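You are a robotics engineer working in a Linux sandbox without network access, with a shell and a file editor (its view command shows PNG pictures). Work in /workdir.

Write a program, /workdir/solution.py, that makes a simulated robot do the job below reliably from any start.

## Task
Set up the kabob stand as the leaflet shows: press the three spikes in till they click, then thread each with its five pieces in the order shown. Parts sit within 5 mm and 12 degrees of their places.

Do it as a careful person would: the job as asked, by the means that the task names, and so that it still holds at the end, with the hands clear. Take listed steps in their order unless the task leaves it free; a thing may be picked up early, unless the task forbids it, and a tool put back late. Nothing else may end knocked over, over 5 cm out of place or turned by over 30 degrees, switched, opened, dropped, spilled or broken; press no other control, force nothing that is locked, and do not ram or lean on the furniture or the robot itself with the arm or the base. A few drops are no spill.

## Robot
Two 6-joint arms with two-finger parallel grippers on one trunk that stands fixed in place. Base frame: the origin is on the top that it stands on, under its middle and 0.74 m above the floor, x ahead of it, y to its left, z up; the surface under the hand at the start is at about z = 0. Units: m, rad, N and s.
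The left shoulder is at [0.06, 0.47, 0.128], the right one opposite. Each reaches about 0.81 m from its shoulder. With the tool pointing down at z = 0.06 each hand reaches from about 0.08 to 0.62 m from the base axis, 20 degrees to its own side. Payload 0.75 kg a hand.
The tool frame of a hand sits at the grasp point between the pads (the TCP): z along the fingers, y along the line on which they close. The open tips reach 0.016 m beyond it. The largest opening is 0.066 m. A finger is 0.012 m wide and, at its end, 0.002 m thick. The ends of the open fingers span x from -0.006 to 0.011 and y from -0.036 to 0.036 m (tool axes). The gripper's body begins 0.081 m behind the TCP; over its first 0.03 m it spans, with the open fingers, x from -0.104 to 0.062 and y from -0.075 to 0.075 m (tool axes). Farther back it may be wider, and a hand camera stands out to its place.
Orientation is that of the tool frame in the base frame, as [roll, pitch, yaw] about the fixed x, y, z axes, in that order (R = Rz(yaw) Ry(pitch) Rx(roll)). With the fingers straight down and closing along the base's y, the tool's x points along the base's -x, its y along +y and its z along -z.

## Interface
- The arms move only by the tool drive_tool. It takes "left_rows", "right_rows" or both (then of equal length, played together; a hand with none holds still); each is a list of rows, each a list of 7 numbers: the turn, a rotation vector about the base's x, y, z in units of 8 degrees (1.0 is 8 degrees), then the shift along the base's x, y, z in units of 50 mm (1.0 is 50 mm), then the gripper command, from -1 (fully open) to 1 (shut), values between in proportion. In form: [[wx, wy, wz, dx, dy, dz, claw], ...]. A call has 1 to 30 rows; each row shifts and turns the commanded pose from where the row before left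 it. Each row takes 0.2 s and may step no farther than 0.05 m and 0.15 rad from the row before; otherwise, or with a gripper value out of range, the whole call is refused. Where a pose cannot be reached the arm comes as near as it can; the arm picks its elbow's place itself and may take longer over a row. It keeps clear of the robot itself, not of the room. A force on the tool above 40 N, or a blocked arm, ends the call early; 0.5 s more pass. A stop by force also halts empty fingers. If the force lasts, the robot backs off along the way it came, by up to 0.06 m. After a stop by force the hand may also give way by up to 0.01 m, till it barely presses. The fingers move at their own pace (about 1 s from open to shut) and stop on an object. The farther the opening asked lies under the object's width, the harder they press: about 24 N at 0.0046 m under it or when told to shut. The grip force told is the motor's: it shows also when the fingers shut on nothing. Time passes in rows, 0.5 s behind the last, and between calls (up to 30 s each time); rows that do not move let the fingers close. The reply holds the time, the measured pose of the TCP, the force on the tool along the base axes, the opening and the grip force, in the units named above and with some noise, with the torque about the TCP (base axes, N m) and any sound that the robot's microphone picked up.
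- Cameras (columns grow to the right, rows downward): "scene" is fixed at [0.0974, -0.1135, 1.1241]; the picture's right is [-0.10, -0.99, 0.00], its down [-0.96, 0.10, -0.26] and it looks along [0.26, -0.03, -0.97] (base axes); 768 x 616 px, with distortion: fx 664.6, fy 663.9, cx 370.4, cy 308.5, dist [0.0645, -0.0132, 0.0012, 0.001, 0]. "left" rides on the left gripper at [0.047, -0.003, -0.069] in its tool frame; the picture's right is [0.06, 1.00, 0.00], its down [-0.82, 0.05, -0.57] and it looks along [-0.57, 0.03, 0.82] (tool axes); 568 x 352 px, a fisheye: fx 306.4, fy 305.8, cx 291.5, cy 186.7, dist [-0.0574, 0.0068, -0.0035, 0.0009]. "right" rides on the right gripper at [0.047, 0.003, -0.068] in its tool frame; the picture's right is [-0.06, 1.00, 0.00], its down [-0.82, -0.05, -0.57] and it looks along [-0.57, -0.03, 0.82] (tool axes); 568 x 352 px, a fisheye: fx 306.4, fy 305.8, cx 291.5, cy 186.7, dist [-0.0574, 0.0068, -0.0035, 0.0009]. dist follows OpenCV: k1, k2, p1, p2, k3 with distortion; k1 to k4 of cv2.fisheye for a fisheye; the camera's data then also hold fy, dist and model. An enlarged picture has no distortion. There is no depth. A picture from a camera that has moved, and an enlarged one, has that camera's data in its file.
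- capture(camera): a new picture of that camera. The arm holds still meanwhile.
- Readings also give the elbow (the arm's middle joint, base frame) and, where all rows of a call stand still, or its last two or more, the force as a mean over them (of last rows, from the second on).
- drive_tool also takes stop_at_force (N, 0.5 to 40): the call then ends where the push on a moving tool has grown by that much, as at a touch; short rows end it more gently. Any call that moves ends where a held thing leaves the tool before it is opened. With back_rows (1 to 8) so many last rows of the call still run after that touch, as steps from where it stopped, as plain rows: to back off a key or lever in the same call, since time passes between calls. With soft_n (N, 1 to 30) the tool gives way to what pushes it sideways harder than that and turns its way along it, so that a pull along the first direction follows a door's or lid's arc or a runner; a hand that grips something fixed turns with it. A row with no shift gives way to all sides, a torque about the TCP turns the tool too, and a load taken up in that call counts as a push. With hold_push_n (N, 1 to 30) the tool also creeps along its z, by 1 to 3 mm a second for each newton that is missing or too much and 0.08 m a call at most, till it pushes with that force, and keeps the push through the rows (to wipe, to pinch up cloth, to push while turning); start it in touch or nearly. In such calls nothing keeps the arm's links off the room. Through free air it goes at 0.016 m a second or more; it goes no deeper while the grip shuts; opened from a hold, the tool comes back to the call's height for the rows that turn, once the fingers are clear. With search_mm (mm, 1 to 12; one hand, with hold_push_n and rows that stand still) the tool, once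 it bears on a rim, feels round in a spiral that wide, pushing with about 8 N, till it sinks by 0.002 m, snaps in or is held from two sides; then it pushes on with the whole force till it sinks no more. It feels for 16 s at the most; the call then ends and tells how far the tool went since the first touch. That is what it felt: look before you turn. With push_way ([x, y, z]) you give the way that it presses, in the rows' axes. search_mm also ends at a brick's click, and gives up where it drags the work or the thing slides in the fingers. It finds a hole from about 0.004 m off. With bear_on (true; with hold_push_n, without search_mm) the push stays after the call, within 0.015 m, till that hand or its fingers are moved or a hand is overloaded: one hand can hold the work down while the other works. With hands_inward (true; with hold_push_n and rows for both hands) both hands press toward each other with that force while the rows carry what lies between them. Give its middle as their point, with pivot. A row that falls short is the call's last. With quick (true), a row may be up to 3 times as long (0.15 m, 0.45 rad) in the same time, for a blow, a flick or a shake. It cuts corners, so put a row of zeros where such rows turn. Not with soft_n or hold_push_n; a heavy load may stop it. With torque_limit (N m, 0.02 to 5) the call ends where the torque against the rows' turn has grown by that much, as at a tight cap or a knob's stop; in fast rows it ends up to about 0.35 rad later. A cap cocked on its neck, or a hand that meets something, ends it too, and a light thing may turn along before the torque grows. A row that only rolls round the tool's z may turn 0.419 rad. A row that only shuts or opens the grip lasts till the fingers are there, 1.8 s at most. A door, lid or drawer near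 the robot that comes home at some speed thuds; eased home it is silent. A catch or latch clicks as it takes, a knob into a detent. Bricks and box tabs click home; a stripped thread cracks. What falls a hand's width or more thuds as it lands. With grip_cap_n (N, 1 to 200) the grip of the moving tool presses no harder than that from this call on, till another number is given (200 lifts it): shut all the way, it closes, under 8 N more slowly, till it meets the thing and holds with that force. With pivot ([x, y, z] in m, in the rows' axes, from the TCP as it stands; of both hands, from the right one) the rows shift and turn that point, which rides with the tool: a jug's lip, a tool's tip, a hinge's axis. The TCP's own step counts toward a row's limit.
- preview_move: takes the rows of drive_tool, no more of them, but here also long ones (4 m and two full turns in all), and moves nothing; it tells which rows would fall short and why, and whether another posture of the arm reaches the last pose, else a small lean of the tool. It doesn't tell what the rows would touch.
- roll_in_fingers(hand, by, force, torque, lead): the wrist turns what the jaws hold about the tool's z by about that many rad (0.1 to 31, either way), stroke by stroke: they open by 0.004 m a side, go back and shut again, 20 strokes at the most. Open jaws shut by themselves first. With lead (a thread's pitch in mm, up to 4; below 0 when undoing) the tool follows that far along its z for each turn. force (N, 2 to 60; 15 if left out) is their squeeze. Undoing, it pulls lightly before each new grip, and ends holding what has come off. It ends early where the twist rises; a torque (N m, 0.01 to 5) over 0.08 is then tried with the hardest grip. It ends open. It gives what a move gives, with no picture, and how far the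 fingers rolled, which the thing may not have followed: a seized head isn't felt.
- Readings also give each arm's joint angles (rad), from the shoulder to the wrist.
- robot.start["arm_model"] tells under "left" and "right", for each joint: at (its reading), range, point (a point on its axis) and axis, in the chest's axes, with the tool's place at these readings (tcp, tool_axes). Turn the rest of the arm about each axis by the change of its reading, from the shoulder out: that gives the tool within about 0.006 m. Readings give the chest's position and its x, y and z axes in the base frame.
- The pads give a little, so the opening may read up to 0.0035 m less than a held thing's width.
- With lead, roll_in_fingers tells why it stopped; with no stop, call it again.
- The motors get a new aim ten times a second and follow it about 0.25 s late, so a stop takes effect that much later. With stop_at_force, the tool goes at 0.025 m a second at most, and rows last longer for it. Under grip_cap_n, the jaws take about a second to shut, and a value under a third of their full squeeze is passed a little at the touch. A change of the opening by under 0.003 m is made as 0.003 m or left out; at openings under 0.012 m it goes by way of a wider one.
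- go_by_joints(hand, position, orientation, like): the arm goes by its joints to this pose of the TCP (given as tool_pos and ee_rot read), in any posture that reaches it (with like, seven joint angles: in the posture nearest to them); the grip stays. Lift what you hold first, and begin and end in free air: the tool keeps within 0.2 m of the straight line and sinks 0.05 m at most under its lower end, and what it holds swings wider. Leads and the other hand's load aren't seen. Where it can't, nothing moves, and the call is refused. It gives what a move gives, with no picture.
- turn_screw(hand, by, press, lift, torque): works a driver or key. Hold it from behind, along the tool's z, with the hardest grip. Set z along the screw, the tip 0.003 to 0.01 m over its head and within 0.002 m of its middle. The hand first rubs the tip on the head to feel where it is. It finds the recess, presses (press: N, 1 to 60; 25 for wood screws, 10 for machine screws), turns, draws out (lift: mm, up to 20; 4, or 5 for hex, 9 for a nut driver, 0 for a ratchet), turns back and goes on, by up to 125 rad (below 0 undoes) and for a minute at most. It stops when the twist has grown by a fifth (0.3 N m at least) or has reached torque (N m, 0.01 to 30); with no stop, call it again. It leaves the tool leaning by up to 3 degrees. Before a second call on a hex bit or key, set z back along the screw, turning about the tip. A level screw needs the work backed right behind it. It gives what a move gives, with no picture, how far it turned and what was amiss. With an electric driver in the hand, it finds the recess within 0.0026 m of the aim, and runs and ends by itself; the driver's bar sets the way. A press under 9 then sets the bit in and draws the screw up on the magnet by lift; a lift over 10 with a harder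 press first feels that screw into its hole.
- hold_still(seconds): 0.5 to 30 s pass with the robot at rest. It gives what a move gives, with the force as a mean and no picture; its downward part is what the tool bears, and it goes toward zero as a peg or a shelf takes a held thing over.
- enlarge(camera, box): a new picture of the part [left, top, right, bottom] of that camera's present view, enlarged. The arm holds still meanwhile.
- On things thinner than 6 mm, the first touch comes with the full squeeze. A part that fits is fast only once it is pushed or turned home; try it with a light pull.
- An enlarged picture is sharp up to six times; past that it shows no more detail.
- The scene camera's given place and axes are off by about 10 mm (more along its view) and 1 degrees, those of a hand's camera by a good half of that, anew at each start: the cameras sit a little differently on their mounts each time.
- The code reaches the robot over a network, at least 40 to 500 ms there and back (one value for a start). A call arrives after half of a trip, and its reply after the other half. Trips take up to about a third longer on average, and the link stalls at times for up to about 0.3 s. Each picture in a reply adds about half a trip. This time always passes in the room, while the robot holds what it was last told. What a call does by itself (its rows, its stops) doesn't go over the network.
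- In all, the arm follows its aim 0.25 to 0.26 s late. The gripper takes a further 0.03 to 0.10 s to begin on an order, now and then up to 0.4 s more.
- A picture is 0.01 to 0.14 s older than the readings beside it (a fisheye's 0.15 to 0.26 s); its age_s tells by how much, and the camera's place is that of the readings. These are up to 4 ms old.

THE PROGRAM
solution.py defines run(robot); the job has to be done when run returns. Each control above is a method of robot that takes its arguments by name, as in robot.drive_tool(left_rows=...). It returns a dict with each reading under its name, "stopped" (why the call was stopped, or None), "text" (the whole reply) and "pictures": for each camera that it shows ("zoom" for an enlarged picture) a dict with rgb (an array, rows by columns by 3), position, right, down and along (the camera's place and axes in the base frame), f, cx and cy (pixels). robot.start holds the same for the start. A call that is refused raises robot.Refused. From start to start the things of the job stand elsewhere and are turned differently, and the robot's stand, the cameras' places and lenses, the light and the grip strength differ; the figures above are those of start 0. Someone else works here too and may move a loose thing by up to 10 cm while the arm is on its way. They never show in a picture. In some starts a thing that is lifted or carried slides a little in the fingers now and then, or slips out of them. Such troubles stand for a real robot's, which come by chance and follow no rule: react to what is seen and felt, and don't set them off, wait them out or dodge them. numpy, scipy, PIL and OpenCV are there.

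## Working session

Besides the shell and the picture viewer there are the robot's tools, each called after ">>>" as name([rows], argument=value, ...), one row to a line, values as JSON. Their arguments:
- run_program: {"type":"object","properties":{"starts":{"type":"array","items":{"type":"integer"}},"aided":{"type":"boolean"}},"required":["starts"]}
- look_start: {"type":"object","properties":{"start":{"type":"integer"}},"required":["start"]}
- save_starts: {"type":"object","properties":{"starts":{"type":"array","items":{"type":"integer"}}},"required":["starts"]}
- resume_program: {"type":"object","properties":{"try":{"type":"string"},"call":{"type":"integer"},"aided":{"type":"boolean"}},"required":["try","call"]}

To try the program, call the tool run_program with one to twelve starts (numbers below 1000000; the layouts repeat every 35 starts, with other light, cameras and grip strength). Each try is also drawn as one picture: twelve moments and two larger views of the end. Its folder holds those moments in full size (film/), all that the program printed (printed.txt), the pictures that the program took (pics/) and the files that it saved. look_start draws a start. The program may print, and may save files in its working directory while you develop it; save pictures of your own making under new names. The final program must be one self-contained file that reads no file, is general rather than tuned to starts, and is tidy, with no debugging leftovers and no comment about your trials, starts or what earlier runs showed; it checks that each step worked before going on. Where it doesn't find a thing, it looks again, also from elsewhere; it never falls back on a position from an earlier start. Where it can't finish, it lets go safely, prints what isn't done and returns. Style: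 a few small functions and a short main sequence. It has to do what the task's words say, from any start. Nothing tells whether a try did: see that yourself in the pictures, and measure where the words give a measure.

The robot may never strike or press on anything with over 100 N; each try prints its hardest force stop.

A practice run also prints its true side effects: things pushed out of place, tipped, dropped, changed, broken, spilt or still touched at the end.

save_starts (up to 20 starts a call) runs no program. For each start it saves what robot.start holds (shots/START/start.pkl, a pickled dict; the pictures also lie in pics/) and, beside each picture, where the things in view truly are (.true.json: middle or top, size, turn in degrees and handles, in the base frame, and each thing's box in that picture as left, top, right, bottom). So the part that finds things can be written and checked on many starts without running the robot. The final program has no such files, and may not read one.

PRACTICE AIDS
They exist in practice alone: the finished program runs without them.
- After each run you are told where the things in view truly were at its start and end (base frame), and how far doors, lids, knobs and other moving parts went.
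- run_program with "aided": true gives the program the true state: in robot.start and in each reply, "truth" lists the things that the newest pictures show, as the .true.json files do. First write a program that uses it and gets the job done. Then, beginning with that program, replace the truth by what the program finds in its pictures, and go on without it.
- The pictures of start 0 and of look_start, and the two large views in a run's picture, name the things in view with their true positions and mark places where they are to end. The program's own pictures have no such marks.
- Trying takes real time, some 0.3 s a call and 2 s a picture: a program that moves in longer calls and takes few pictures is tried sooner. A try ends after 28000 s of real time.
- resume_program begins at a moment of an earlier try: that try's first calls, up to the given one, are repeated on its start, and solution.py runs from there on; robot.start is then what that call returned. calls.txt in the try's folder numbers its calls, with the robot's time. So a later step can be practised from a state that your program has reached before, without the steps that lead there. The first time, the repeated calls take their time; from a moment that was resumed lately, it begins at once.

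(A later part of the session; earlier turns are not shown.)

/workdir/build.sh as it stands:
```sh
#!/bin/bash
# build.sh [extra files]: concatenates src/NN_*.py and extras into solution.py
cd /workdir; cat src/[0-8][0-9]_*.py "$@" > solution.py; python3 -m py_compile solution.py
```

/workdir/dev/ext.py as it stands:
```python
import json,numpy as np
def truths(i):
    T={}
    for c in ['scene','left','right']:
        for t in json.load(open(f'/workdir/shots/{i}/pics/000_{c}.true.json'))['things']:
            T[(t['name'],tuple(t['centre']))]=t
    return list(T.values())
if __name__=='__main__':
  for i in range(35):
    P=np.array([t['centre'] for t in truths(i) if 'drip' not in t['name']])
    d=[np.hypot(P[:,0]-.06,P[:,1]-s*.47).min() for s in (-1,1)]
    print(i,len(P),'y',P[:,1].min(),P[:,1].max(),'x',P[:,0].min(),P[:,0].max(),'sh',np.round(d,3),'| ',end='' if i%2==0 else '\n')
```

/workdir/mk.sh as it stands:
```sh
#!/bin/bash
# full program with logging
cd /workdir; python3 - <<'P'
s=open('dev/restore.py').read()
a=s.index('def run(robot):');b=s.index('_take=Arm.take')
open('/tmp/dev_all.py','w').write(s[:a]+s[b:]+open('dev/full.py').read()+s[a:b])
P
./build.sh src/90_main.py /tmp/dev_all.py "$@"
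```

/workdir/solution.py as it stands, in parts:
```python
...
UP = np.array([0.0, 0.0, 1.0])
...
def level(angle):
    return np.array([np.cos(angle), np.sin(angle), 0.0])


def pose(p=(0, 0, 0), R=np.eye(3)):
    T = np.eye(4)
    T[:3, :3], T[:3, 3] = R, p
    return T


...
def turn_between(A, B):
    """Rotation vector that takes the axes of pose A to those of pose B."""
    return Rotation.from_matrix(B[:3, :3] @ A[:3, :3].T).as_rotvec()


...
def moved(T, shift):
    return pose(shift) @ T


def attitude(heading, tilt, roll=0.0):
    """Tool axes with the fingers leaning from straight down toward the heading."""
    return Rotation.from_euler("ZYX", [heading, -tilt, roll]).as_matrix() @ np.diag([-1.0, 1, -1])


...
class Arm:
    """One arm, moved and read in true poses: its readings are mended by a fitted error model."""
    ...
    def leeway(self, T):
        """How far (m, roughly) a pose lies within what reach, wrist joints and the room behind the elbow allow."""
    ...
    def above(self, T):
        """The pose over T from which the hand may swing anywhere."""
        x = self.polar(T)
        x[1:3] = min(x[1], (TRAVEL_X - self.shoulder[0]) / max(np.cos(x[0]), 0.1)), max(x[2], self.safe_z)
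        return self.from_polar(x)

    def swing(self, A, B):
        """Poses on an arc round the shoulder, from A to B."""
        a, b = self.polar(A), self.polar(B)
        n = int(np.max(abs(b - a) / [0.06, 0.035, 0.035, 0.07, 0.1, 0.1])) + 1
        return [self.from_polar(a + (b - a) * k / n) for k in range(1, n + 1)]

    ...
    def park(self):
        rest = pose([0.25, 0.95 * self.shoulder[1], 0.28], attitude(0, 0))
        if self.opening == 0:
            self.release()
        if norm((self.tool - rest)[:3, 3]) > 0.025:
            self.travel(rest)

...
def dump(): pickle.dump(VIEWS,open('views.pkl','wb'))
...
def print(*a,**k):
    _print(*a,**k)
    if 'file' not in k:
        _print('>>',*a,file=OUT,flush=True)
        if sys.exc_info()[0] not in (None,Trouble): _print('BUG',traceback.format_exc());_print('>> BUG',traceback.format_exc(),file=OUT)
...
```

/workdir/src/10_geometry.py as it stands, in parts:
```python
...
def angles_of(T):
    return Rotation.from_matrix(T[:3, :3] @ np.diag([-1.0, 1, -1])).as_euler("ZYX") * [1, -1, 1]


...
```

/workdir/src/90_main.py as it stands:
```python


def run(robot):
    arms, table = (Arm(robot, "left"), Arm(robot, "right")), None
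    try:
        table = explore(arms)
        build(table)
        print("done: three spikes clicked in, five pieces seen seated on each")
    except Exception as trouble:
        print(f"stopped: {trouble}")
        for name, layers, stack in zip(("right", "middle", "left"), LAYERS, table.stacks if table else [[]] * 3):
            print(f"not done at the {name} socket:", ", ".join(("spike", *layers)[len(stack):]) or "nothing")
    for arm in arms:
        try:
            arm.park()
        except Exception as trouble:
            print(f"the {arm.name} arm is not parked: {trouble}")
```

```bash
cd /workdir && cat dev/brief.py && for r in 042_start1237; do grep -n -B6 -A1 -E "way down is blocked|do not get down|has left its place" runs/$r/log.txt | cut -c1-170 | head -120; done
```

```text
import sys,re
# compact log: lines round events only
for run in sys.argv[1:]:
    L=open(f'/workdir/runs/{run}/log.txt').read().split('\n');keep=set()
    for i,l in enumerate(L):
        if l.startswith('>>'):
            j=i
            while j>0 and not L[j].startswith(('PIECE','SPIKE')) and not (j<i and L[j].startswith('>>')): j-=1
            keep|=set(range(j,i+1))
    print('=====',run)
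    for i in sorted(keep): print(i,re.sub(r' +',' ',L[i].replace('[ ','[').replace(' ]',']')))
34-  tip [ 0.1 -0.6  2.6] 0.99
35-  thread right [61. 33.  0.] drop 0.018
36-  in hand [-0.7 -0.4 -0.1] [-0.1 -6.6  0. ] 0.98 0.0407
37-  seated [-0.4 -0.4 -1.4] [-1.2  1.3  0. ] 0.97
38-  inspect right onion 1 [ 0.158 -0.345  0.001] [ 0.01 -0.01  1.  ] 1.0 1
39-PIECE 0 1 onion right [138.  30.   0.] direct 817.5
40:>> the right hand's way down is blocked
41-  inspect right onion 1 [ 0.157 -0.346  0.001] [0.03 0.01 1.  ] 1.0 1
42-PIECE 0 1 onion right [158.  30.   0.] direct 859.0
43-  pregrasp [-2.7  0.3  1.2] 1.0
44:>> the fingers do not get down beside the onion
45-  inspect right onion 1 [ 0.157 -0.346  0.   ] [0.01 0.01 1.  ] 1.0 1
46-PIECE 0 1 onion right [-61.  30.   0.] direct 901.8
47-  pregrasp [ 1.1 -2.9  1.3] 1.0
48:>> the fingers do not get down beside the onion
49-  inspect right onion 1 [ 0.158 -0.346  0.001] [0.01 0.03 1.  ] 1.0 1
50-PIECE 0 1 onion right [138.  30.   0.] direct 955.0
51:>> the right hand's way down is blocked
52-  inspect right onion 1 [ 0.157 -0.346  0.   ] [ 0.01 -0.    1.  ] 1.0 1
53-PIECE 0 1 onion right [160.  30.   0.] direct 992.8
54-  pregrasp [-2.6 -0.5  1.3] 1.0
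55:>> the fingers do not get down beside the onion
56->> the onion is not on its spike; looking again
57-  pan [ 0.3345 -0.1782  1.5799]
58-  inspect right onion 1 [ 0.158 -0.346  0.001] [0.01 0.   1.  ] 1.0 1
59-PIECE 0 1 onion right [-52.  34.  -0.] direct 1133.9
60:>> the right hand's way down is blocked
61-  inspect right onion 1 [ 0.157 -0.345  0.   ] [ 0.01 -0.03  1.  ] 1.0 1
62-PIECE 0 1 onion right [138.  30.   0.] direct 1173.8
63:>> the right hand's way down is blocked
64-  inspect right onion 1 [ 0.158 -0.346  0.001] [0.01 0.01 1.  ] 1.0 1
65-PIECE 0 1 onion right [158.  30.  -0.] direct 1213.6
66-  pregrasp [-3.  -0.1  1. ] 1.0
67:>> the fingers do not get down beside the onion
68-  inspect right onion 1 [ 0.158 -0.346  0.001] [0.01 0.04 1.  ] 1.0 1
69-PIECE 0 1 onion right [-53.  34.   0.] direct 1257.7
70:>> the right hand's way down is blocked
71-  inspect right onion 1 [ 0.157 -0.345  0.   ] [ 0.01 -0.03  1.  ] 1.0 1
--
197-  thread left [-89.  34.  -1.] drop 0.01
198-  in hand [-0.5  0.1  0.1] [  0.1 -10.8  -0.2] 0.99 0.0278
199-  seated [ 0.4 -2.3  0.8] [-0.1 -0.1 -0.2] 0.92
200-  inspect right tomato 1 [ 0.106 -0.639  0.012] [0.02 0.03 1.  ] 1.0 1.3
201-PIECE 4 0 tomato right [-160.   25.    0.] direct 2488.3
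202-  pregrasp [-3.  -0.   1.2] 1.0
203:>> the fingers do not get down beside the tomato
204-  inspect right tomato 1 [ 0.106 -0.639  0.012] [0.02 0.03 1.  ] 1.0 1.17
205-PIECE 4 0 tomato right [10. 25. -0.] direct 2541.0
206-  pregrasp [-0.5  0.9  1.1] 1.0
207:>> the fingers do not get down beside the tomato
208-  inspect right tomato 1 [ 0.106 -0.639  0.012] [0.02 0.03 1.  ] 1.0 1.2
209-PIECE 4 0 tomato right [-140.   20.    0.] direct 2589.7
210-  pregrasp [-2.  -1.1  0.9] 1.0
211:>> the fingers do not get down beside the tomato
212-  inspect right tomato 1 [ 0.106 -0.639  0.011] [-0.01  0.07  1.  ] 1.0 1.19
213-PIECE 4 0 tomato right [-10.  25.   0.] direct 2637.8
214-  pregrasp [-0.3  0.2  1.3] 0.98
215:>> the fingers do not get down beside the tomato
216-  inspect right tomato 1 [ 0.105 -0.639  0.011] [0.02 0.03 1.  ] 1.0 1.19
--
231-  in hand [-0.   1.6  0.4] [ 0. -0.  0.] 0.92 0.0301
232-  in hand [-0.3 -1.8  1.9] [  3.5 -41.2  -2.9] 0.84 0.0301
233-  in hand [0.8 0.4 0. ] [-0. -0. -0.] 0.86 0.0301
234-  tip [ 4.6 -1.2  1.6] 0.78
235-  thread right [ 9. -2.  4.] drop 0.01
236-  in hand [-4.1 -0.1 -6.6] [ 0. -0.  0.] 0.41 0.0025
237:>> the meatball has left its place in the hand
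238-  seated [-3.8 -1.9 -3.2] [-0.1  0.   0. ] 0.29
```

```bash
cd /workdir && cat dev/full.py dev/d.py; for r in 042_start1257; do grep -n -B6 -A1 -E "way down is blocked|do not get down|has left its place|does not go" runs/$r/log.txt | cut -c1-170 | head -90; done
```

```text
_run=run
import traceback,sys,time
_explore=explore
TABLE=[None]
def explore(arms):
    TABLE[0]=_explore(arms);return TABLE[0]
OUT=open('log.txt','w')
def dbg(*a): print(*a,file=OUT,flush=True)
_print=print
def print(*a,**k):
    _print(*a,**k)
    if 'file' not in k:
        _print('>>',*a,file=OUT,flush=True)
        if sys.exc_info()[0] not in (None,Trouble): _print('BUG',traceback.format_exc());_print('>> BUG',traceback.format_exc(),file=OUT)
def main(robot):
    np.set_printoptions(suppress=True,linewidth=200,precision=4)
    try: _run(robot)
    finally:
        if TABLE[0]: save(TABLE[0])
import sys,re
a,b=float(sys.argv[2]),float(sys.argv[3])
for l in open(f'/workdir/runs/{sys.argv[1]}/drives.txt'):
    if a<=float(l.split()[0])<=b:
        g=re.findall(r'\[([^\]]*)\]',l);f=lambda s:' '.join(str(round(float(x))) for x in s.replace(',',' ').split())
        rest=re.sub(r'\[[^\]]*\]','|',l).split('|')
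        print(*l.split()[:2],f(g[0]),'L',f(g[1]),'F',f(g[3]),rest[4].strip(),g[4] if len(sys.argv)>4 else '',rest[5].strip())
67-  in hand [-0.6  0.7 -0.9] [-0.  0. -0.] 0.97 0.0316
68-  in hand [ 1.1 -0.1 -1.1] [-0.  0.  0.] 0.9 0.0316
69-  in hand [ 0.2  0.3 -0.2] [-0.  0.  0.] 0.81 0.0316
70-  tip [0.6 0.7 0.2] 0.83
71-  thread right [18. 46. -1.] drop 0.01
72-  in hand [-4.4 -0.5 -7.1] [-0.  0.  0.] 0.75 0.0313
73:>> the meatball does not go onto its spike
74-  seated [-4.8 -2.5 -2.8] [ 0.  -0.3  0. ] 0.36
--
104-  thread right [-3. 31. -0.] drop 0.01
105-  in hand [-0.1 -0.1  0.1] [-0.  -1.1 -0. ] 0.86 0.0276
106-  seated [0.5 1.6 0.6] [ 0.8 -0.3 -4.2] 0.93
107-  inspect left meatball 1 [0.179 0.366 0.024] [-0.05 -0.    1.  ] 0.83 1.94
108-PIECE 1 2 meatball left [-130.   30.    0.] direct 1449.7
109-  pregrasp [-0.7  0.1  5.2] 0.9
110:>> the fingers do not get down beside the meatball
111-  inspect left meatball 1 [0.179 0.366 0.025] [-0.05 -0.    1.  ] 0.82 1.96
112-PIECE 1 2 meatball left [60. 34.  0.] direct 1485.3
113-  pregrasp [0.  0.  4.5] 0.9
114:>> the fingers do not get down beside the meatball
115-  inspect left meatball 1 [0.179 0.367 0.027] [-0.05 -0.    1.  ] 0.83 1.9
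116-PIECE 1 2 meatball left [-150.   30.    0.] direct 1525.8
117-  pregrasp [-0.8  0.3  2.2] 0.88
118:>> the fingers do not get down beside the meatball
119-  inspect left meatball 1 [0.179 0.366 0.023] [-0.05 -0.    1.  ] 0.82 1.98
--
138-  thread right [48. 22. -0.] drop 0.002
139-  in hand [-0.2  0.2  0.4] [-0.   0.1  0. ] 0.91 0.0387
140-  seated [ 1.2  2.4 -0.8] [-0.8  0.5 -0.4] 0.97
141-  inspect right tomato 1 [ 0.185 -0.339  0.015] [-0.05 -0.    1.  ] 1.0 1.46
142-PIECE 2 1 tomato right [110.  25.   0.] direct 1736.6
143-  pregrasp [-1.1  0.8  2.2] 1.0
144:>> the fingers do not get down beside the tomato
145-  inspect right tomato 1 [ 0.185 -0.338  0.014] [-0.05 -0.    1.  ] 1.0 1.33
146-PIECE 2 1 tomato right [80. 20.  0.] direct 1769.8
147-  pregrasp [-0.   0.5  2.7] 1.0
148:>> the fingers do not get down beside the tomato
149-  inspect right tomato 1 [ 0.185 -0.339  0.016] [-0.05 -0.    1.  ] 1.0 1.33
150-PIECE 2 1 tomato right [-60.  30.   0.] direct 1805.5
151-  pregrasp [-1.  -2.   1.6] 1.0
152:>> the fingers do not get down beside the tomato
153-  inspect right tomato 1 [ 0.185 -0.339  0.015] [-0.05 -0.    1.  ] 1.0 1.35
```

```bash
cd /workdir && python3 dev/d.py 042_start1237 817 845 | cut -c1-260; echo; python3 dev/d.py 042_start1237 870 890 | cut -c1-260; sed -n 71,84p runs/042_start1237/log.txt | cut -c1-150; head -c 600 runs/042_start1237/calls.txt
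```

```text
817.5 r 169 -339 244 L 0 F -1 -1 -2 0.0658 0.0  
823.8 r 151 -342 249 L 0 F 0 0 1 0.0529 0.1  
825.0 r 152 -341 248 L 0 F -2 -1 -2 0.0529 0.0  
827.1 r 156 -340 91 L 0 F 0 0 2 0.0529 0.1  
828.3 r 158 -338 85 L 0 F 1 0 2 0.0529 0.1  
829.8 r 159 -337 73 L 0 F 1 0 4 0.0527 0.0  right hand out of reach, approached as far as the arm can: row 2 (row 2: the arm would meet the robot's body; short by 0.004 m and 0.0 rad)
830.9 r 159 -337 73 L 0 F 2 0 3 0.0527 0.1  right hand out of reach, approached as far as the arm can: row 1 (row 1: the arm would meet the robot's body; short by 0.009 m and 0.0 rad)
832.1 r 159 -337 73 L 0 F 2 0 4 0.0527 0.1  right hand out of reach, approached as far as the arm can: row 1 (row 1: the arm would meet the robot's body; short by 0.008 m and 0.0 rad)
833.2 r 159 -337 73 L 0 F 3 1 3 0.0524 0.2  right hand out of reach, approached as far as the arm can: row 1 (row 1: the arm would meet the robot's body; short by 0.007 m and 0.0 rad)
834.3 r 159 -337 73 L 0 F 2 1 4 0.0524 0.1  right hand out of reach, approached as far as the arm can: row 1 (row 1: the arm would meet the robot's body; short by 0.008 m and 0.0 rad)
835.4 r 159 -337 72 L 0 F 2 0 5 0.0524 0.1  right hand out of reach, approached as far as the arm can: row 1 (row 1: the arm would meet the robot's body; short by 0.008 m and 0.0 rad)
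836.5 r 159 -337 72 L 0 F 2 0 3 0.0524 0.1  right hand out of reach, approached as far as the arm can: row 1 (row 1: the arm would meet the robot's body; short by 0.007 m and 0.0 rad)
837.7 r 159 -337 72 L 0 F 3 1 3 0.0524 0.0  right hand out of reach, approached as far as the arm can: row 1 (row 1: the arm would meet the robot's body; short by 0.008 m and 0.0 rad)
838.9 r 159 -337 72 L 0 F 3 0 4 0.0524 0.0  right hand out of reach, approached as far as the arm can: row 1 (row 1: the arm would meet the robot's body; short by 0.006 m and 0.0 rad)
840.4 r 159 -337 72 L 0 F 2 1 0 0.0522 0.0  
841.7 r 159 -337 73 L 0 F 1 2 -1 0.0522 0.1  
842.8 r 158 -336 85 L 0 F -1 -1 -2 0.0529 0.0  
844.2 r 160 -337 114 L 0 F 0 2 -2 0.0529 0.0  

870.3 r 156 -338 85 L 0 F 0 0 2 0.0529 0.1  
871.7 r 157 -338 69 L 0 F 1 -1 3 0.0529 0.1  
872.9 r 156 -338 65 L 0 F 1 -1 2 0.0529 0.0  
874.3 r 155 -338 64 L 0 F 0 0 2 0.0529 0.0  
876.2 r 155 -338 52 L 0 F 0 0 2 0.0529 0.1  
877.4 r 155 -338 52 L 0 F 0 0 2 0.0529 0.1  right hand out of reach, approached as far as the arm can: row 1 (row 1: the arm would meet the robot's body; short by 0.013 m and 0.0 rad)
878.5 r 155 -338 52 L 0 F 1 0 2 0.0529 0.1  right hand out of reach, approached as far as the arm can: row 1 (row 1: the arm would meet the robot's body; short by 0.013 m and 0.0 rad)
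879.7 r 155 -338 52 L 0 F 1 0 2 0.0529 0.0  right hand out of reach, approached as far as the arm can: row 1 (row 1: the arm would meet the robot's body; short by 0.013 m and 0.0 rad)
880.9 r 154 -338 52 L 0 F 0 1 1 0.0527 0.1  right hand out of reach, approached as far as the arm can: row 1 (row 1: the arm would meet the robot's body; short by 0.013 m and 0.0 rad)
882.0 r 154 -338 51 L 0 F 1 0 2 0.0527 0.0  right hand out of reach, approached as far as the arm can: row 1 (row 1: the arm would meet the robot's body; short by 0.013 m and 0.0 rad)
883.2 r 154 -338 51 L 0 F 1 0 2 0.0527 0.1  
884.3 r 152 -336 61 L 0 F 0 0 -3 0.0529 0.1  
885.6 r 155 -338 91 L 0 F 0 0 -2 0.0529 0.0  
887.3 r 154 -337 141 L 0 F 0 0 -2 0.0529 0.0  
888.8 r 151 -338 190 L 0 F 0 1 -3 0.0529 0.1  
  inspect right onion 1 [ 0.157 -0.345  0.   ] [ 0.01 -0.03  1.  ] 1.0 1
PIECE 0 1 onion right [ 48. -29.   0.] relay 1297.6
  pregrasp [ 1.4  1.3 -4.2] 1.0
  grip [-1.4  0.2  0.6] 0.0366 4.4
  in hand [-0.7  0.8 -0.5] [ 0.  -0.8 -0. ] 1.0 0.0366
>> the onion is not on its spike; looking again
  pan [ 0.3345 -0.1782  1.5799]
  inspect right onion 1 [ 0.457 -0.3    0.006] [0.02 0.01 1.  ] 0.97 1
PIECE 0 1 onion right [87. 34.  0.] direct 1461.3
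  pregrasp [-0.3  1.8  0.6] 0.97
  grip [-0.4  0.4 -1.4] 0.0386 6.4
  in hand [-1.6  1.2  0.1] [ 0.1  0.  -0.1] 0.96 0.0386
  in hand [ 0.1 -1.5  0.5] [ 0.  -0.1 -0. ] 0.99 0.0386
  in hand [ 0.2 -0.4 -0.5] [ 0.1  0.1 -0.1] 0.96 0.0386
1 1.3 s drive_tool
2 4.4 s drive_tool
3 5.6 s drive_tool
4 6.9 s drive_tool
5 11.0 s drive_tool
6 12.4 s hold_still
7 12.8 s enlarge
8 17.7 s drive_tool
9 19.1 s hold_still
10 19.5 s enlarge
11 21.7 s drive_tool
12 23.1 s hold_still
13 23.6 s enlarge
14 25.8 s drive_tool
15 27.3 s hold_still
16 27.7 s enlarge
17 31.1 s drive_tool
18 32.6 s hold_still
19 33.2 s enlarge
20 35.5 s drive_tool
21 36.9 s hold_still
22 37.4 s enlarge
23 41.2 s drive_tool
24 42.7 s hold_still
25 43.2 s enlarge
26 45.8 s drive_tool
27 47.2 s hold_still
28 47.6 s enlarge
29 50.5 s drive_tool
30 51.7 s drive_tool
31 53.4
```

```bash
cd /workdir && cat dev/restore.py; grep -rn "preview_move" dev/*.py | head
```

```text
import re

VIEWS=[];TRUTH=[None];TAG=[""]
_enl=Arm.enlarge
def _enlarge(self,box):
    v=_enl(self,box)
    VIEWS.append(dict(arm=self.name,T=v.T,tool=self.tool,width=self.width,f=v.f,cx=v.middle[0],cy=v.middle[1],png=cv2.imencode('.png',np.uint8(v.rgb))[1],t=self.reply['t'],wood=np.median(self.woods[-5:],0),truth=TRUTH[0],tag=TAG[0]))
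    v.index=len(VIEWS)-1
    return v
Arm.enlarge=_enlarge
_sih=see_in_hand
def see_in_hand(arm,kind,*a,**k):
    TAG[0]=(kind,arm.held)
    try: return _sih(arm,kind,*a,**k)
    finally: TAG[0]=''
def dump(): pickle.dump(VIEWS,open('views.pkl','wb'))
def restore(robot, folder):
    np.set_printoptions(suppress=True,linewidth=200,precision=4)
    log=pickle.load(open(f'/workdir/runs/{folder}/log.pkl','rb'))
    robot.start=log['start']
    arms=Arm(robot,'left'),Arm(robot,'right')
    r=robot.hold_still(seconds=.5)
    for a in arms:
        a.errors=log.get(a.name,a.errors);a.woods=log.get('woods',{}).get(a.name,a.woods);a.offset=log.get('offsets',{}).get(a.name,a.offset);a.take(r)
    return arms,log
def st(a,tag=''):
    r=a.reply
    dbg(tag,a.tool[:3,3].round(4),np.degrees(angles_of(a.tool)).round(1),'F',r[a.name+'_wrist_force'],'w',a.width,r[a.name+'_grip_force'],r['stopped'] or '',*[l for l in r['text'].split('\n') if not l.startswith(('left_','right_','t:','chest','left joints','right joints'))])
def run(robot):
    try: main(robot)
    finally: dump()
_take=Arm.take
LOG=open('drives.txt','w')
def _take2(self,reply):
    _take(self,reply)
    if hasattr(self,'mount'):
        print(round(reply['t'],1),self.name[0],(self.told[:3,3]*1000).round(1),'lead','[0] [0]',self.force,self.width,reply[self.name+'_grip_force'],reply[self.name+'_joint angles'],reply['stopped'] or '',*[l for l in reply['text'].split('\n') if not re.match('left_|right_|t:|chest|left joints|right joints|stopped',l)],file=LOG,flush=True)
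Arm.take=_take2
def save(table,name='table.pkl'):
    for t in table.pieces+table.spikes: t.view=None
    pickle.dump(dict(start=table.arms[0].robot.start,left=table.arms[0].errors,right=table.arms[1].errors,pan=table.pan,stacks=table.stacks,pieces=[(p.kind,p.T) for p in table.pieces],spikes=[p.T for p in table.spikes],spots=table.spots,woods={a.name:a.woods for a in table.arms},fixtures=table.fixtures,leaflet=table.leaflet,offsets={a.name:a.offset for a in table.arms}),open('log.pkl','wb'))
def restore_table(robot,folder):
    arms,log=restore(robot,folder);table=Table(arms,log['pan'])
    table.stacks,table.spots,table.fixtures=log['stacks'],log['spots'],log['fixtures']
    table.leaflet=log.get('leaflet',np.array([[2.,0,0],[2,.1,0],[2,0,.1]]))
    table.pieces=[Thing(*p) for p in log['pieces']];table.spikes=[Thing('spike',T) for T in log['spikes']]
    return table
```

```bash
cd /workdir && python3 dev/brief.py 042_start1241 042_start1255 | cut -c1-150; python3 dev/brief.py 042_start1248 | head -16 | cut -c1-150
```

```text
===== 042_start1241
120 PIECE 2 2 onion right [59. 20. 0.] direct 1463.6
121  pregrasp [1.6 1.1 -0.5] 1.0
122  grip [-0.4 -1.3 -0.2] 0.0383 4.3
123  in hand [-1.2 -0.1 -0.3] [-0.1 -0.4 0.] 0.97 0.0383
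124  in hand [0.1 -0.2 0.2] [-0.1 -0. 0.] 0.96 0.0383
125  in hand [-0.2 -0.3 0.] [-0. -0.1 0.] 0.95 0.0383
126  tip [1.2 0.2 1.6] 0.92
127  thread right [58. 20. -0.] drop 0.002
128  in hand [-1. 0.2 4.7] [0. -6.9 -0.] 0.97 0.036
129 >> the onion does not go onto its spike
130  seated [0.7 0.8 3.8] [-2.3 -0.4 -0.] 0.31
131  seated [-4.3 1.3 0.5] [4.9 -0.8 -0.3] 0.24
132  seated [-3.4 1.1 4.1] [0.6 0.8 0.2] 0.35
133 >> the onion is not on its spike; looking again
136 PIECE 2 2 onion right [81. 25. 0.] direct 1668.9
137  pregrasp [-0. 1.3 -0.2] 0.98
138  grip [-0.6 -0.4 -0.8] 0.0391 3.8
139  in hand [-1.3 -0.6 -0.1] [0. 0.1 -0.] 1.0 0.0391
140 >> the right arm was stopped on its way: stopped in row 6 (right hand): the held thing left the tool; the commanded pose is now the measured one
141  seated [0.4 -3.1 -0.4] [-0.5 -2.1 0.1] 0.31
142  seated [-2.8 -1. -0.9] [-0.2 -0.8 0.1] 0.25
143  seated [-4.4 0.4 -3.5] [0.3 0.3 -0.] 0.3
144 >> the onion is not on its spike; looking again
214 PIECE 4 2 tomato right [40. 25. 0.] direct 2360.9
215  pregrasp [0.4 -1. 1.3] 1.0
216  grip [0.1 0.1 -2.5] 0.0319 3.4
217  in hand [-0.9 -0.3 0.4] [-2.1 -0. 1.] 1.0 0.0319
218  in hand [-0.3 0.1 -0.8] [-4.2 -2.3 1.9] 0.97 0.0319
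219  in hand [0.2 0.2 0.1] [0. 2.3 -0.] 1.0 0.0319
220  tip [0.8 0.2 2.1] 0.97
221  thread right [72. 25. -8.] drop 0.002
222  in hand [-0.7 -0.5 0.8] [0. -0. -0.] 1.0 0.031
223  seated [0.7 -2.9 2.3] [0.4 -0.1 0.2] 0.96
224 >> done: three spikes clicked in, five pieces seen seated on each
===== 042_start1255
38 PIECE 0 1 onion right [12. 34. 0.] direct 613.2
39  pregrasp [-1.7 0.9 3.4] 1.0
40  grip [-1.6 -2. -1.] 0.0384 5.1
41  in hand [-0.6 -0.7 -0.] [0.1 -0.2 -0.] 1.0 0.0384
42  in hand [0.2 0. 0.3] [-0. 0.7 0.] 0.86 0.038
43  in hand [-0.6 0.1 0.7] [0.1 -0.5 -0.1] 0.91 0.038
44  tip [-0.2 -0.2 0.5] 0.99
45  thread right [1. 34. 0.] drop 0.018
46  in hand [2.5 0.1 7.7] [-0.1 -5.6 0.1] 0.92 0.036
47 >> the onion does not go onto its spike
48  seated [2.7 0.3 5.8] [0.7 -2.2 0.] 0.33
49  seated [0.1 -4.1 -0.8] [-0.4 2.4 -0.1] 0.3
50  seated [6.6 -0.1 2.8] [-1.8 -2. 0.4] 0.3
51 >> the onion is not on its spike; looking again
65 PIECE 0 2 zucchini right [12. 30. 0.] direct 831.1
66  pregrasp [0.7 1. 0.6] 1.0
67  grip [0.5 -1.9 -1.2] 0.0404 5.0
68  in hand [-0.9 -0.5 0.4] [0.2 -0.4 -0.1] 1.0 0.0406
69  in hand [0.1 0.2 1.] [-0. 0.1 0.] 0.94 0.0403
70  in hand [-0.3 0. 0.] [-0. 0.1 -0.] 0.95 0.0403
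71  tip [0.1 0.1 1.3] 1.0
72  thread right [1. 30. 0.] drop 0.018
73  in hand [-0. -0.3 -2.6] [0. 22.7 -0.] 0.51 0.0166
74 >> the zucchini does not go onto its spike
115 PIECE 2 0 onion right [-18. 20. 0.] direct 1153.0
116  pregrasp [0.1 0. 2.3] 0.99
117 >> the fingers do not get down beside the onion
207 PIECE 4 2 tomato right [110. 25. 0.] direct 1646.1
208  pregrasp [-0.9 -1.2 1.5] 1.0
209  grip [0.5 0.2 -1.5] 0.0335 4.5
210  in hand [-1.4 0.4 1.] [0. -0. -0.] 1.0 0.0334
211  in hand [-0.1 -0.4 -0.2] [0. -0. 0.] 0.95 0.0334
212  in hand [-0.8 -0.2 1.3] [0. 0. -0.] 0.94 0.0334
213  tip [-0.2 0.1 1.3] 0.86
214  thread right [71. 25. 0.] drop 0.002
215  in hand [-0.2 -0. -0.9] [0. -0. 0.] 0.95 0.0333
216  seated [-0.1 -1.9 1.7] [-0. -0.2 -0.2] 0.92
217 >> done: three spikes clicked in, five pieces seen seated on each
===== 042_start1248
62 PIECE 1 0 meatball right [100. 30. 0.] direct 782.9
63  pregrasp [-1.9 1.7 1.2] 0.9
64  grip [-0.7 0.2 -2.3] 0.0317 3.0
65  in hand [-0.3 1.9 -1.9] [-2. -2.3 1.1] 0.96 0.032
66  in hand [-0.5 -1.4 1.2] [2. -0. -1.1] 0.91 0.032
67  in hand [1.2 0.4 -2.4] [0. 0. -0.] 0.92 0.032
68  tip [-0.3 2. 2.1] 0.98
69  thread right [50. 27. 0.] drop 0.028
70  in hand [-0.4 -0.6 -4.1] [0. 0. -0.] 0.8 0.0317
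71 >> the meatball does not go onto its spike
72  seated [-2.4 -1.9 -6.] [0. 0.1 -0.2] 0.29
73  seated [-3.6 -1.4 -6.3] [0. 0.2 0.] 0.35
74  seated [-2.2 -1.9 -6.3] [-0.1 0. -0.1] 0.28
75 >> the meatball is not on its spike; looking again
120 PIECE 2 0 onion right [68. 18. -6.] direct 1248.1
```

```bash
cd /workdir && cp solution.py solution_042.py && cat > dev/exp11.py <<'P'
def run(robot):
    import pickle
    arms=(Arm(robot,'left'),Arm(robot,'right'))
    rng=np.random.default_rng(0);out=[]
    for arm in arms: arm.park()
    for arm in arms:
        n=0
        while n<450:
            s=np.sign(arm.shoulder[1])
            if n%3==2: p=np.array([rng.uniform(0.08,0.2),rng.uniform(-0.15,0.15),0.02])
            else: p=arm.shoulder*[1,1,0]+rng.uniform(0.13,0.24)*level(rng.uniform(-1.5,1.5))+0.02*UP
            T=pose(p,attitude(rng.uniform(-np.pi,np.pi),rng.uniform(-0.5,0.9)))
            top=moved(T,0.06*UP)
            if min(arm.leeway(T),arm.leeway(top))<0: continue
            try: path=arm.swing(arm.tool,arm.above(top))
            except Trouble: continue
            path=path[::max(1,len(path)//8)]+[path[-1],moved(T,0.12*UP),top,moved(T,0.03*UP),T]
            rows,last=[],arm.tool
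            for P in path:
                rows.append([*map(float,np.r_[turn_between(last,P)/np.radians(8),(P-last)[:3,3]/0.05]),0.0]);last=P
            try: r=robot.preview_move(**{arm.name+'_rows':rows})
            except robot.Refused as e: print('refused',e);n+=1;continue
            if n<3: print({k:v for k,v in r.items() if k!='pictures'})
            out.append((arm.name,T,len(rows),r['text']));n+=1
    pickle.dump((out,robot.start['arm_model']),open('prev.pkl','wb'))
P
./build.sh dev/exp11.py; tail -3 solution.py
```

```text
            if n<3: print({k:v for k,v in r.items() if k!='pictures'})
            out.append((arm.name,T,len(rows),r['text']));n+=1
    pickle.dump((out,robot.start['arm_model']),open('prev.pkl','wb'))
```

>>> run_program(starts=[1237], aided=true)

```text
start 1237: the program ran to its end; ended at 431 s after 904 calls; force stops 0; side effects: none; picture: runs/043_start1237/film.png
truly, at the start (base frame, m): iron drip pan middle [0.329, -0.172, 0.013], turned -89.0 degrees; zucchini wheel middle [0.438, -0.413, 0.014], turned -97.0 degrees; beef meatball middle [0.278, 0.002, 0.016], turned 23.0 degrees; red onion wheel middle [0.451, -0.293, 0.009], turned 84.0 degrees; paneer cube middle [0.202, 0.153, 0.025], turned 60.0 degrees; yellow tomato middle [0.535, -0.56, 0.015], turned 33.0 degrees; red onion wheel middle [0.34, -0.485, 0.013], turned -88.0 degrees; paneer cube middle [0.29, 0.202, 0.025], turned -172.0 degrees; yellow tomato middle [0.106, -0.632, 0.015], turned 167.0 degrees; zucchini wheel middle [0.455, -0.213, 0.01], turned -138.0 degrees; beef meatball middle [0.366, 0.154, 0.028], turned -87.0 degrees; zucchini wheel middle [0.604, -0.47, 0.01], turned -81.0 degrees; beef meatball middle [0.36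, 0.221, 0.028], turned 66.0 degrees; red onion wheel middle [0.154, -0.344, 0.009], turned -15.0 degrees; paneer cube middle [0.247, 0.309, 0.013], turned 109.0 degrees; yellow tomato middle [0.178, -0.222, 0.015], turned 149.0 degrees
truly, at the end (base frame, m): iron drip pan middle [0.329, -0.172, 0.013], turned -89.0 degrees; zucchini wheel middle [0.438, -0.413, 0.014], turned -97.0 degrees; beef meatball middle [0.278, 0.002, 0.016], turned 23.0 degrees; red onion wheel middle [0.451, -0.293, 0.009], turned 84.0 degrees; paneer cube middle [0.202, 0.153, 0.025], turned 60.0 degrees; yellow tomato middle [0.535, -0.56, 0.015], turned 33.0 degrees; red onion wheel middle [0.34, -0.485, 0.013], turned -88.0 degrees; paneer cube middle [0.29, 0.202, 0.025], turned -172.0 degrees; yellow tomato middle [0.106, -0.632, 0.015], turned 167.0 degrees; zucchini wheel middle [0.455, -0.213, 0.01], turned -138.0 degrees; beef meatball middle [0.366, 0.154, 0.028], turned -87.0 degrees; zucchini wheel middle [0.604, -0.47, 0.01], turned -81.0 degrees; beef meatball middle [0.36, 0.221, 0.028], turned 66.0 degrees; red onion wheel middle [0.154, -0.344, 0.009], turned -15.0 degrees; paneer cube middle [0.247, 0.309, 0.013], turned 109.0 degrees; yellow tomato middle [0.178, -0.222, 0.015], turned 149.0 degrees
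 -0.222, 0.015], 'size': [0.035, 0.035, 0.029], 'yaw': 149.0, 'tilt': 0, 'foot_top_z': [0.0, 0.029]}]}
{'stopped': None, 'text': 'every row is in reach', 'every row is in reach': '', 'truth': [{'name': 'iron drip pan', 'centre': [0.329, -0.172, 0.013], 'size': [0.26, 0.13, 0.026], 'yaw': -89.0, 'tilt': 0, 'foot_top_z': [0.0, 0.026]}, {'name': 'zucchini wheel', 'centre': [0.438, -0.413, 0.014], 'size': [0.042, 0.042, 0.02], 'yaw': -97.0, 'tilt': 0, 'foot_top_z': [0.004, 0.024]}, {'name': 'beef meatball', 'centre': [0.278, 0.002, 0.016], 'size': [0.038, 0.038, 0.032], 'yaw': 23.0, 'tilt': 0, 'foot_top_z': [0.0, 0.032]}, {'name': 'red onion wheel', 'centre': [0.451, -0.293, 0.009], 'size': [0.04, 0.04, 0.017], 'yaw': 84.0, 'tilt': 0, 'foot_top_z': [0.0, 0.017]}, {'name': 'paneer cube', 'centre': [0.202, 0.153, 0.025], 'size': [0.029, 0.029, 0.025], 'yaw': 60.0, 'tilt': 0, 'foot_top_z': [0.012, 0.037]}, {'name': 'yellow tomato', 'centre': [0.535, -0.56, 0.015], 'size': [0.035, 0.035, 0.029], 'yaw': 33.0, 'tilt': 0, 'foot_top_z': [0.0, 0.029]}, {'name': 'red onion wheel', 'centre': [0.34, -0.485, 0.013], 'size': [0.04, 0.04, 0.017], 'yaw': -88.0, 'tilt': 0, 'foot_top_z': [0.004, 0.021]}, {'name': 'paneer cube', 'centre': [0.29, 0.202, 0.025], 'size': [0.029, 0.029, 0.025], 'yaw': -172.0, 'tilt': 0, 'foot_top_z': [0.012, 0.037]}, {'name': 'yellow tomato', 'centre': [0.106, -0.632, 0.015], 'size': [0.035, 0.035, 0.029], 'yaw': 167.0, 'tilt': 0, 'foot_top_z': [0.0, 0.029]}, {'name': 'zucchini wheel', 'centre': [0.455, -0.213, 0.01], 'size': [0.042, 0.042, 0.02], 'yaw': -138.0, 'tilt': 0, 'foot_top_z': [0.0, 0.02]}, {'name': 'beef meatball', 'centre': [0.366, 0.154, 0.028], 'size': [0.038, 0.038, 0.032], 'yaw': -87.0, 'tilt': 0, 'foot_top_z': [0.012, 0.044]}, {'name': 'zucchini wheel',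 'centre': [0.604, -0.47, 0.01], 'size': [0.042, 0.042, 0.02], 'yaw': -81.0, 'tilt': 0, 'foot_top_z': [0.0, 0.02]}, {'name': 'beef meatball', 'centre': [0.36, 0.221, 0.028], 'size': [0.038, 0.038, 0.032], 'yaw': 66.0, 'tilt': 0, 'foot_top_z': [0.012, 0.044]}, {'name': 'red onion wheel', 'centre': [0.154, -0.344, 0.009], 'size': [0.04, 0.04, 0.017], 'yaw': -15.0, 'tilt': 0, 'foot_top_z': [0.0, 0.017]}, {'name': 'paneer cube', 'centre': [0.247, 0.309, 0.013], 'size': [0.029, 0.029, 0.025], 'yaw': 109.0, 'tilt': 0, 'foot_top_z': [0.0, 0.025]}, {'name': 'yellow tomato', 'centre': [0.178, -0.222, 0.015], 'size': [0.035, 0.035, 0.029], 'yaw': 149.0, 'tilt': 0, 'foot_top_z': [0.0, 0.029]}]}
```

```bash
cd /workdir && ./mk.sh && cat > dev/prev1.py <<'P'
import sys,pickle,re,collections;sys.path.insert(0,'dev')
from far1 import *
out,model=pickle.load(open('runs/043_start1237/prev.pkl','rb'))
print(collections.Counter(re.sub(r'[-\d.]+','#',t)[:150] for *_,t in out).most_common(12))
for o in [o for o in out if 'body' in o[3]][:3]: print(o[2],o[3])
P
python3 dev/prev1.py
```

```text
[('every row is in reach', 670), ("right hand would fall short: row #, #, # (row #: the arm would meet the robot's body; short by # m and # rad; no clear posture reaches the last pose f", 49), ("left hand would fall short: row # (row #: the arm would meet the robot's body; short by # m and # rad; no clear posture reaches the last pose from her", 38), ("left hand would fall short: row #, #, # (row #: the arm would meet the robot's body; short by # m and # rad; no clear posture reaches the last pose fr", 36), ("right hand would fall short: row #, # (row #: the arm would meet the robot's body; short by # m and # rad; no clear posture reaches the last pose from", 34), ("right hand would fall short: row #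 (row #: the arm would meet the robot's body; short by # m and # rad; no clear posture reaches the last pose from he", 32), ("left hand would fall short: row #, # (row #: the arm would meet the robot's body; short by # m and # rad; no clear posture reaches the last pose from ", 30), ("left hand would fall short: row #, #, #, # (row #: the arm would meet the robot's body; short by # m and # rad; no clear posture reaches the last pose", 4), ("left hand would fall short: row #, #, #, #, #, # (row #: the arm would meet the robot's body; short by # m and # rad; no clear posture reaches the las", 1), ("left hand would fall short: row # (row #: the arm would meet the robot's body; short by # m and # rad; another posture of the arm reaches the last pos", 1), ('left hand would fall short: row # (row #: the arm is stretched; short by # m and # rad; another posture of the arm reaches the last pose)', 1), ('right hand would fall short: row # (row #: joint # at its end (# is at the shoulder); short by # m and # rad; another posture of the arm reaches the l', 1)]
19 left hand would fall short: row 17, 18, 19 (row 17: the arm would meet the robot's body; short by 0.005 m and 0.0 rad; no clear posture reaches the last pose from here; it does with the tool turned by [-0.419, 0.314, 0.017] rad about the base axes)
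15 left hand would fall short: row 14, 15 (row 14: the arm would meet the robot's body; short by 0.013 m and 0.0 rad; no clear posture reaches the last pose from here; it does with the tool turned by [-0.227, 0.14, -0.035] rad about the base axes)
14 left hand would fall short: row 14 (row 14: the arm would meet the robot's body; short by 0.016 m and 0.0 rad; no clear posture reaches the last pose from here; it does with the tool turned by [0.209, 0.14, -0.087] rad about the base axes)
```

```bash
cd /workdir && cat > dev/prev2.py <<'P'
import sys,pickle,re,collections;sys.path.insert(0,'dev')
from far1 import *
from scipy.optimize import minimize,differential_evolution
out,model=pickle.load(open('runs/043_start1237/prev.pkl','rb'))
S={'left':np.array([.06,.47,0]),'right':np.array([.06,-.47,0])}
D=[(moved(T,-S[n]),'body' in t) for n,T,k,t in out if abs(T[1,3])>0.2]
C=[(T,'body' in t) for n,T,k,t in out if abs(T[1,3])<=0.2]
print(len(D),sum(d[1] for d in D),len(C),sum(c[1] for c in C))
Ts=np.array([d[0] for d in D]);y=np.array([d[1] for d in D])
r=norm(Ts[:,:2,3],axis=1)
for a in np.arange(.13,.24,.01): m=(r>=a)&(r<a+.01);print(round(a,2),m.sum(),y[m].mean().round(2),end=' | ')
def gap(x,Ts):
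    P=[Ts@np.r_[x[0],s*x[1],x[2],1] for s in (1,-1)]+[Ts@np.r_[x[5],s*x[8],x[6],1] for s in (1,-1)]
    d=[np.hypot(norm(p[:,:2],axis=1),np.maximum(p[:,2]-x[4],0))-rr for p,rr in zip(P,[x[3]]*2+[x[7]]*2)]
    return np.min(d,0)
loss=lambda x:np.logaddexp(0,np.where(y,1,-1)*gap(x,Ts)/0.002).mean()
b=differential_evolution(loss,[(-.1,.1),(0,.1),(-.2,0),(.05,.2),(0,.25),(-.12,.1),(-.2,.02),(.05,.2),(0,.1)],seed=0,maxiter=300)
print();print(b.x.round(3),b.fun,((gap(b.x,Ts)<0)!=y).sum())
for c in C:
    if c[1]: print(c[0][:3,3].round(3),np.degrees(angles_of(c[0])).round(),end=';')
P
python3 dev/prev2.py | cut -c1-1500
```

```text
600 191 300 36
0.13 38 0.95 | 0.14 43 0.95 | 0.15 37 0.81 | 0.16 39 0.69 | 0.17 49 0.45 | 0.18 48 0.25 | 0.19 73 0.15 | 0.2 61 0.1 | 0.21 65 0.08 | 0.22 80 0.01 | 0.23 65 0.0 | 
[-0.     0.019 -0.078  0.186  0.    -0.103 -0.155  0.154  0.061] 0.1099023690373258 25
[0.104 0.131 0.02 ] [-146.  -28.    0.];[0.093 0.037 0.02 ] [-31.  21.   0.];[ 0.112 -0.037  0.02 ] [159.  -0.   0.];[ 0.105 -0.027  0.02 ] [-22.  51.  -0.];[0.093 0.02  0.02 ] [-145.  -17.    0.];[ 0.101 -0.002  0.02 ] [-51.  38.   0.];[0.082 0.056 0.02 ] [176. -21.   0.];[0.086 0.047 0.02 ] [-176.  -24.    0.];[0.081 0.079 0.02 ] [46. 47.  0.];[0.087 0.018 0.02 ] [-173.    6.    0.];[ 0.085 -0.051  0.02 ] [-157.  -15.    0.];[ 0.104 -0.036  0.02 ] [-59.  47.   0.];[ 0.099 -0.009  0.02 ] [-122.   16.    0.];[ 0.091 -0.047  0.02 ] [-113.   31.    0.];[0.086 0.102 0.02 ] [-134.  -18.    0.];[0.124 0.056 0.02 ] [-136.  -25.   -0.];[0.149 0.081 0.02 ] [24. 51.  0.];[0.135 0.047 0.02 ] [-180.  -25.    0.];[ 0.082 -0.02   0.02 ] [152. -21.   0.];[0.129 0.011 0.02 ] [-156.  -25.    0.];[ 0.092 -0.057  0.02 ] [-166.  -17.   -0.];[ 0.098 -0.012  0.02 ] [-12.  21.   0.];[ 0.086 -0.041  0.02 ] [-81.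 -12.  -0.];[ 0.107 -0.101  0.02 ] [133. -14.   0.];[0.135 0.003 0.02 ] [20. 48. -0.];[0.091 0.08  0.02 ] [-133.   -3.    0.];[0.101 0.004 0.02 ] [-12.  31.  -0.];[ 0.082 -0.05   0.02 ] [100.  -3.  -0.];[0.091 0.014 0.02 ] [138.  13.   0.];[ 0.097 -0.052  0.02 ] [52. 30.  0.];[0.164 0.019 0.02 ] [-13.  49.  -0.];[0.102 0.083 0.02 ] [-144.  -19.    0.];[0.104 0.034 0.02 ] [116.  -8.   0.];[0.092 0.028 0.02 ] [128.  27.   0.];[ 0.088 -0.023  0.02 ] [108.  38.   0.];[ 0.099 -0.035  0.02 ] [-121.   -9.    0.];
```

```bash
cd /workdir && cat > dev/prev3.py <<'P'
import sys,pickle,re,collections;sys.path.insert(0,'dev')
from far1 import *
from scipy.optimize import minimize,differential_evolution
out,model=pickle.load(open('runs/043_start1237/prev.pkl','rb'))
S={'left':np.array([.06,.47,0]),'right':np.array([.06,-.47,0])}
for name,D in (('sh',[(moved(T,-S[n]),'body' in t) for n,T,k,t in out if abs(T[1,3])>0.2]),('mast',[(T,'body' in t) for n,T,k,t in out if abs(T[1,3])<=0.2])):
    Ts=np.array([d[0] for d in D]);y=np.array([d[1] for d in D])
    def g1(x): return norm((Ts@np.r_[x[0],0,x[1],1])[:,:2]-[x[3],0],axis=1)-x[2]
    def g2(x): return np.min([norm((Ts@np.r_[0,0,z,1])[:,:2]-[x[4],0],axis=1)-r for z,r in (x[:2],x[2:4])],0)
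    def g3(x): return np.min([norm((Ts@np.r_[a,b*s,z,1])[:,:2]-[x[8],0],axis=1)-r for a,b,z,r in (x[:4],x[4:8]) for s in (1,-1)],0)
    for g,B in ((g1,[(-.1,.1),(-.2,0),(.02,.22),(-.05,.05)]),(g2,[(-.2,.02),(.02,.22)]*2+[(-.05,.05)]),(g3,[(-.1,.1),(0,.08),(-.2,.02),(.02,.22)]*2+[(-.05,.05)])):
        b=differential_evolution(lambda x:np.logaddexp(0,np.where(y,1,-1)*g(x)/0.003).mean(),B,seed=0,maxiter=300)
        G=g(b.x);print(name,b.x.round(3),round(b.fun,3),((G<0)!=y).sum(),np.sort(G[y])[-6:].round(3),np.sort(G[~y])[:6].round(3))
P
python3 dev/prev3.py | cut -c1-1500
```

```text
sh [-0.009 -0.081  0.175  0.004] 0.178 39 [0.007 0.011 0.011 0.011 0.015 0.017] [-0.028 -0.022 -0.015 -0.014 -0.008 -0.008]
sh [-0.082  0.174 -0.127  0.063  0.002] 0.215 44 [0.009 0.01  0.01  0.011 0.017 0.023] [-0.035 -0.015 -0.014 -0.013 -0.011 -0.008]
sh [-0.001  0.024 -0.075  0.152 -0.033  0.018 -0.2    0.115  0.009] 0.13 34 [0.005 0.007 0.007 0.007 0.009 0.012] [-0.017 -0.017 -0.011 -0.007 -0.006 -0.004]
mast [-0.013 -0.076  0.144 -0.04 ] 0.158 15 [0.003 0.003 0.004 0.007 0.01  0.015] [-0.03  -0.018 -0.013 -0.007 -0.003 -0.002]
mast [-0.174  0.092 -0.055  0.156 -0.05 ] 0.202 21 [0.005 0.007 0.01  0.012 0.017 0.021] [-0.019 -0.012 -0.008 -0.008 -0.007 -0.005]
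mast [-0.003  0.023 -0.036  0.084 -0.055  0.    -0.2    0.059  0.004] 0.047 7 [-0.002 -0.002 -0.001  0.     0.001  0.006] [-0.008 -0.001 -0.001 -0.     0.002  0.003]
```

```bash
cd /workdir && cat dev/sweep.py | head -50; cat dev/far1.py | head -30; ls shots | wc -l
```

```text
from far1 import *
from ext import truths
import sys
def layout(i):
    start=pickle.load(open(f'shots/{i}/start.pkl','rb'));robot=types.SimpleNamespace(start=start)
    arms=Arm(robot,'left'),Arm(robot,'right');T=truths(i)
    pan=[t for t in T if 'drip' in t['name']][0]
    t=Table(arms,np.array([*pan['centre'][:2],np.radians(pan['yaw'])+np.pi]))
    for p in T:
        k=[k for k in BODY if k in p['name']]
        if k: t.pieces.append(Thing(k[0],pose(p['centre'],turn(UP*np.radians(p['yaw'])))))
    t.spots=lattice((0.3,0.48,0),0.03)+[0.27,0,0]
    t.spots=t.spots[(t.spots[:,0]<0.25)]
    return t
for i in map(int,sys.argv[1:]):
    t=layout(i);out=[]
    for layer,index in product(range(5),range(3)):
        t.stacks=[['spike',*LAYERS[k][:layer+(k<index)]] for k in range(3)]
        kind=LAYERS[index][layer]
        puts=plan_puts(t,Thing(kind,pose()),t.seat(index,layer))
        rank=sum(kind not in s for s in t.stacks[:index])
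        c=sorted([p for p in t.pieces if p.kind==kind],key=lambda p:p.place[1])
        for k in sorted(range(len(c)),key=lambda k:abs(k-rank)):
            pl=plan_piece(t,c[k],puts)
            if not pl or pl.cost>5: out.append(f'{kind}{c[k].place[:2]}:{pl and ("DR"[not pl.direct],round(pl.cost,1))}')
            if pl: break
        t.pieces.remove(c[k])
    print(i,*out,flush=True)
import sys;sys.path.insert(0,'dev')
from load import *
from solution import *
import types,time
np.set_printoptions(suppress=True,precision=3,linewidth=200)
def table_of(r):
    log=pickle.load(open(f'runs/{r}/log.pkl','rb'));robot=types.SimpleNamespace(start=log['start'])
    arms=Arm(robot,'left'),Arm(robot,'right');table=Table(arms,log['pan'])
    table.stacks,table.spots,table.fixtures=log['stacks'],log['spots'],log['fixtures']
    table.pieces=[Thing(*p) for p in log['pieces']];table.spikes=[Thing('spike',T) for T in log['spikes']]
    return table
if __name__=='__main__':
    t=table_of('027_start21');print(t.pan,t.stacks,[(p.kind,p.place) for p in t.pieces],len(t.spots))
    t.pieces=[];t.stacks=[['spike','zucchini','meatball'],['spike','onion','paneer'],['spike','zucchini','meatball']]
    puts=plan_puts(t,Thing('onion',pose()),t.seat(0,2));print([(p[1].name,round(p[0],1)) for p in puts])
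    for x in (.6,.64,.68,.71,.74):
        s=''
        for y in (-.45,-.35,-.25,-.2,-.13,-.05):
            p=Thing('onion',pose([x,y,.0085]));t.pieces=[p];pl=plan_piece(t,p,puts)
            s+=f' {"-" if not pl else pl.arm.name[0]+"DR"[not pl.direct]+str(int(np.degrees(angles_of(pl.tool)[1])))}({norm(p.place[:2]-[.06,-.47]):.2f})'
        print(x,s)
35
```

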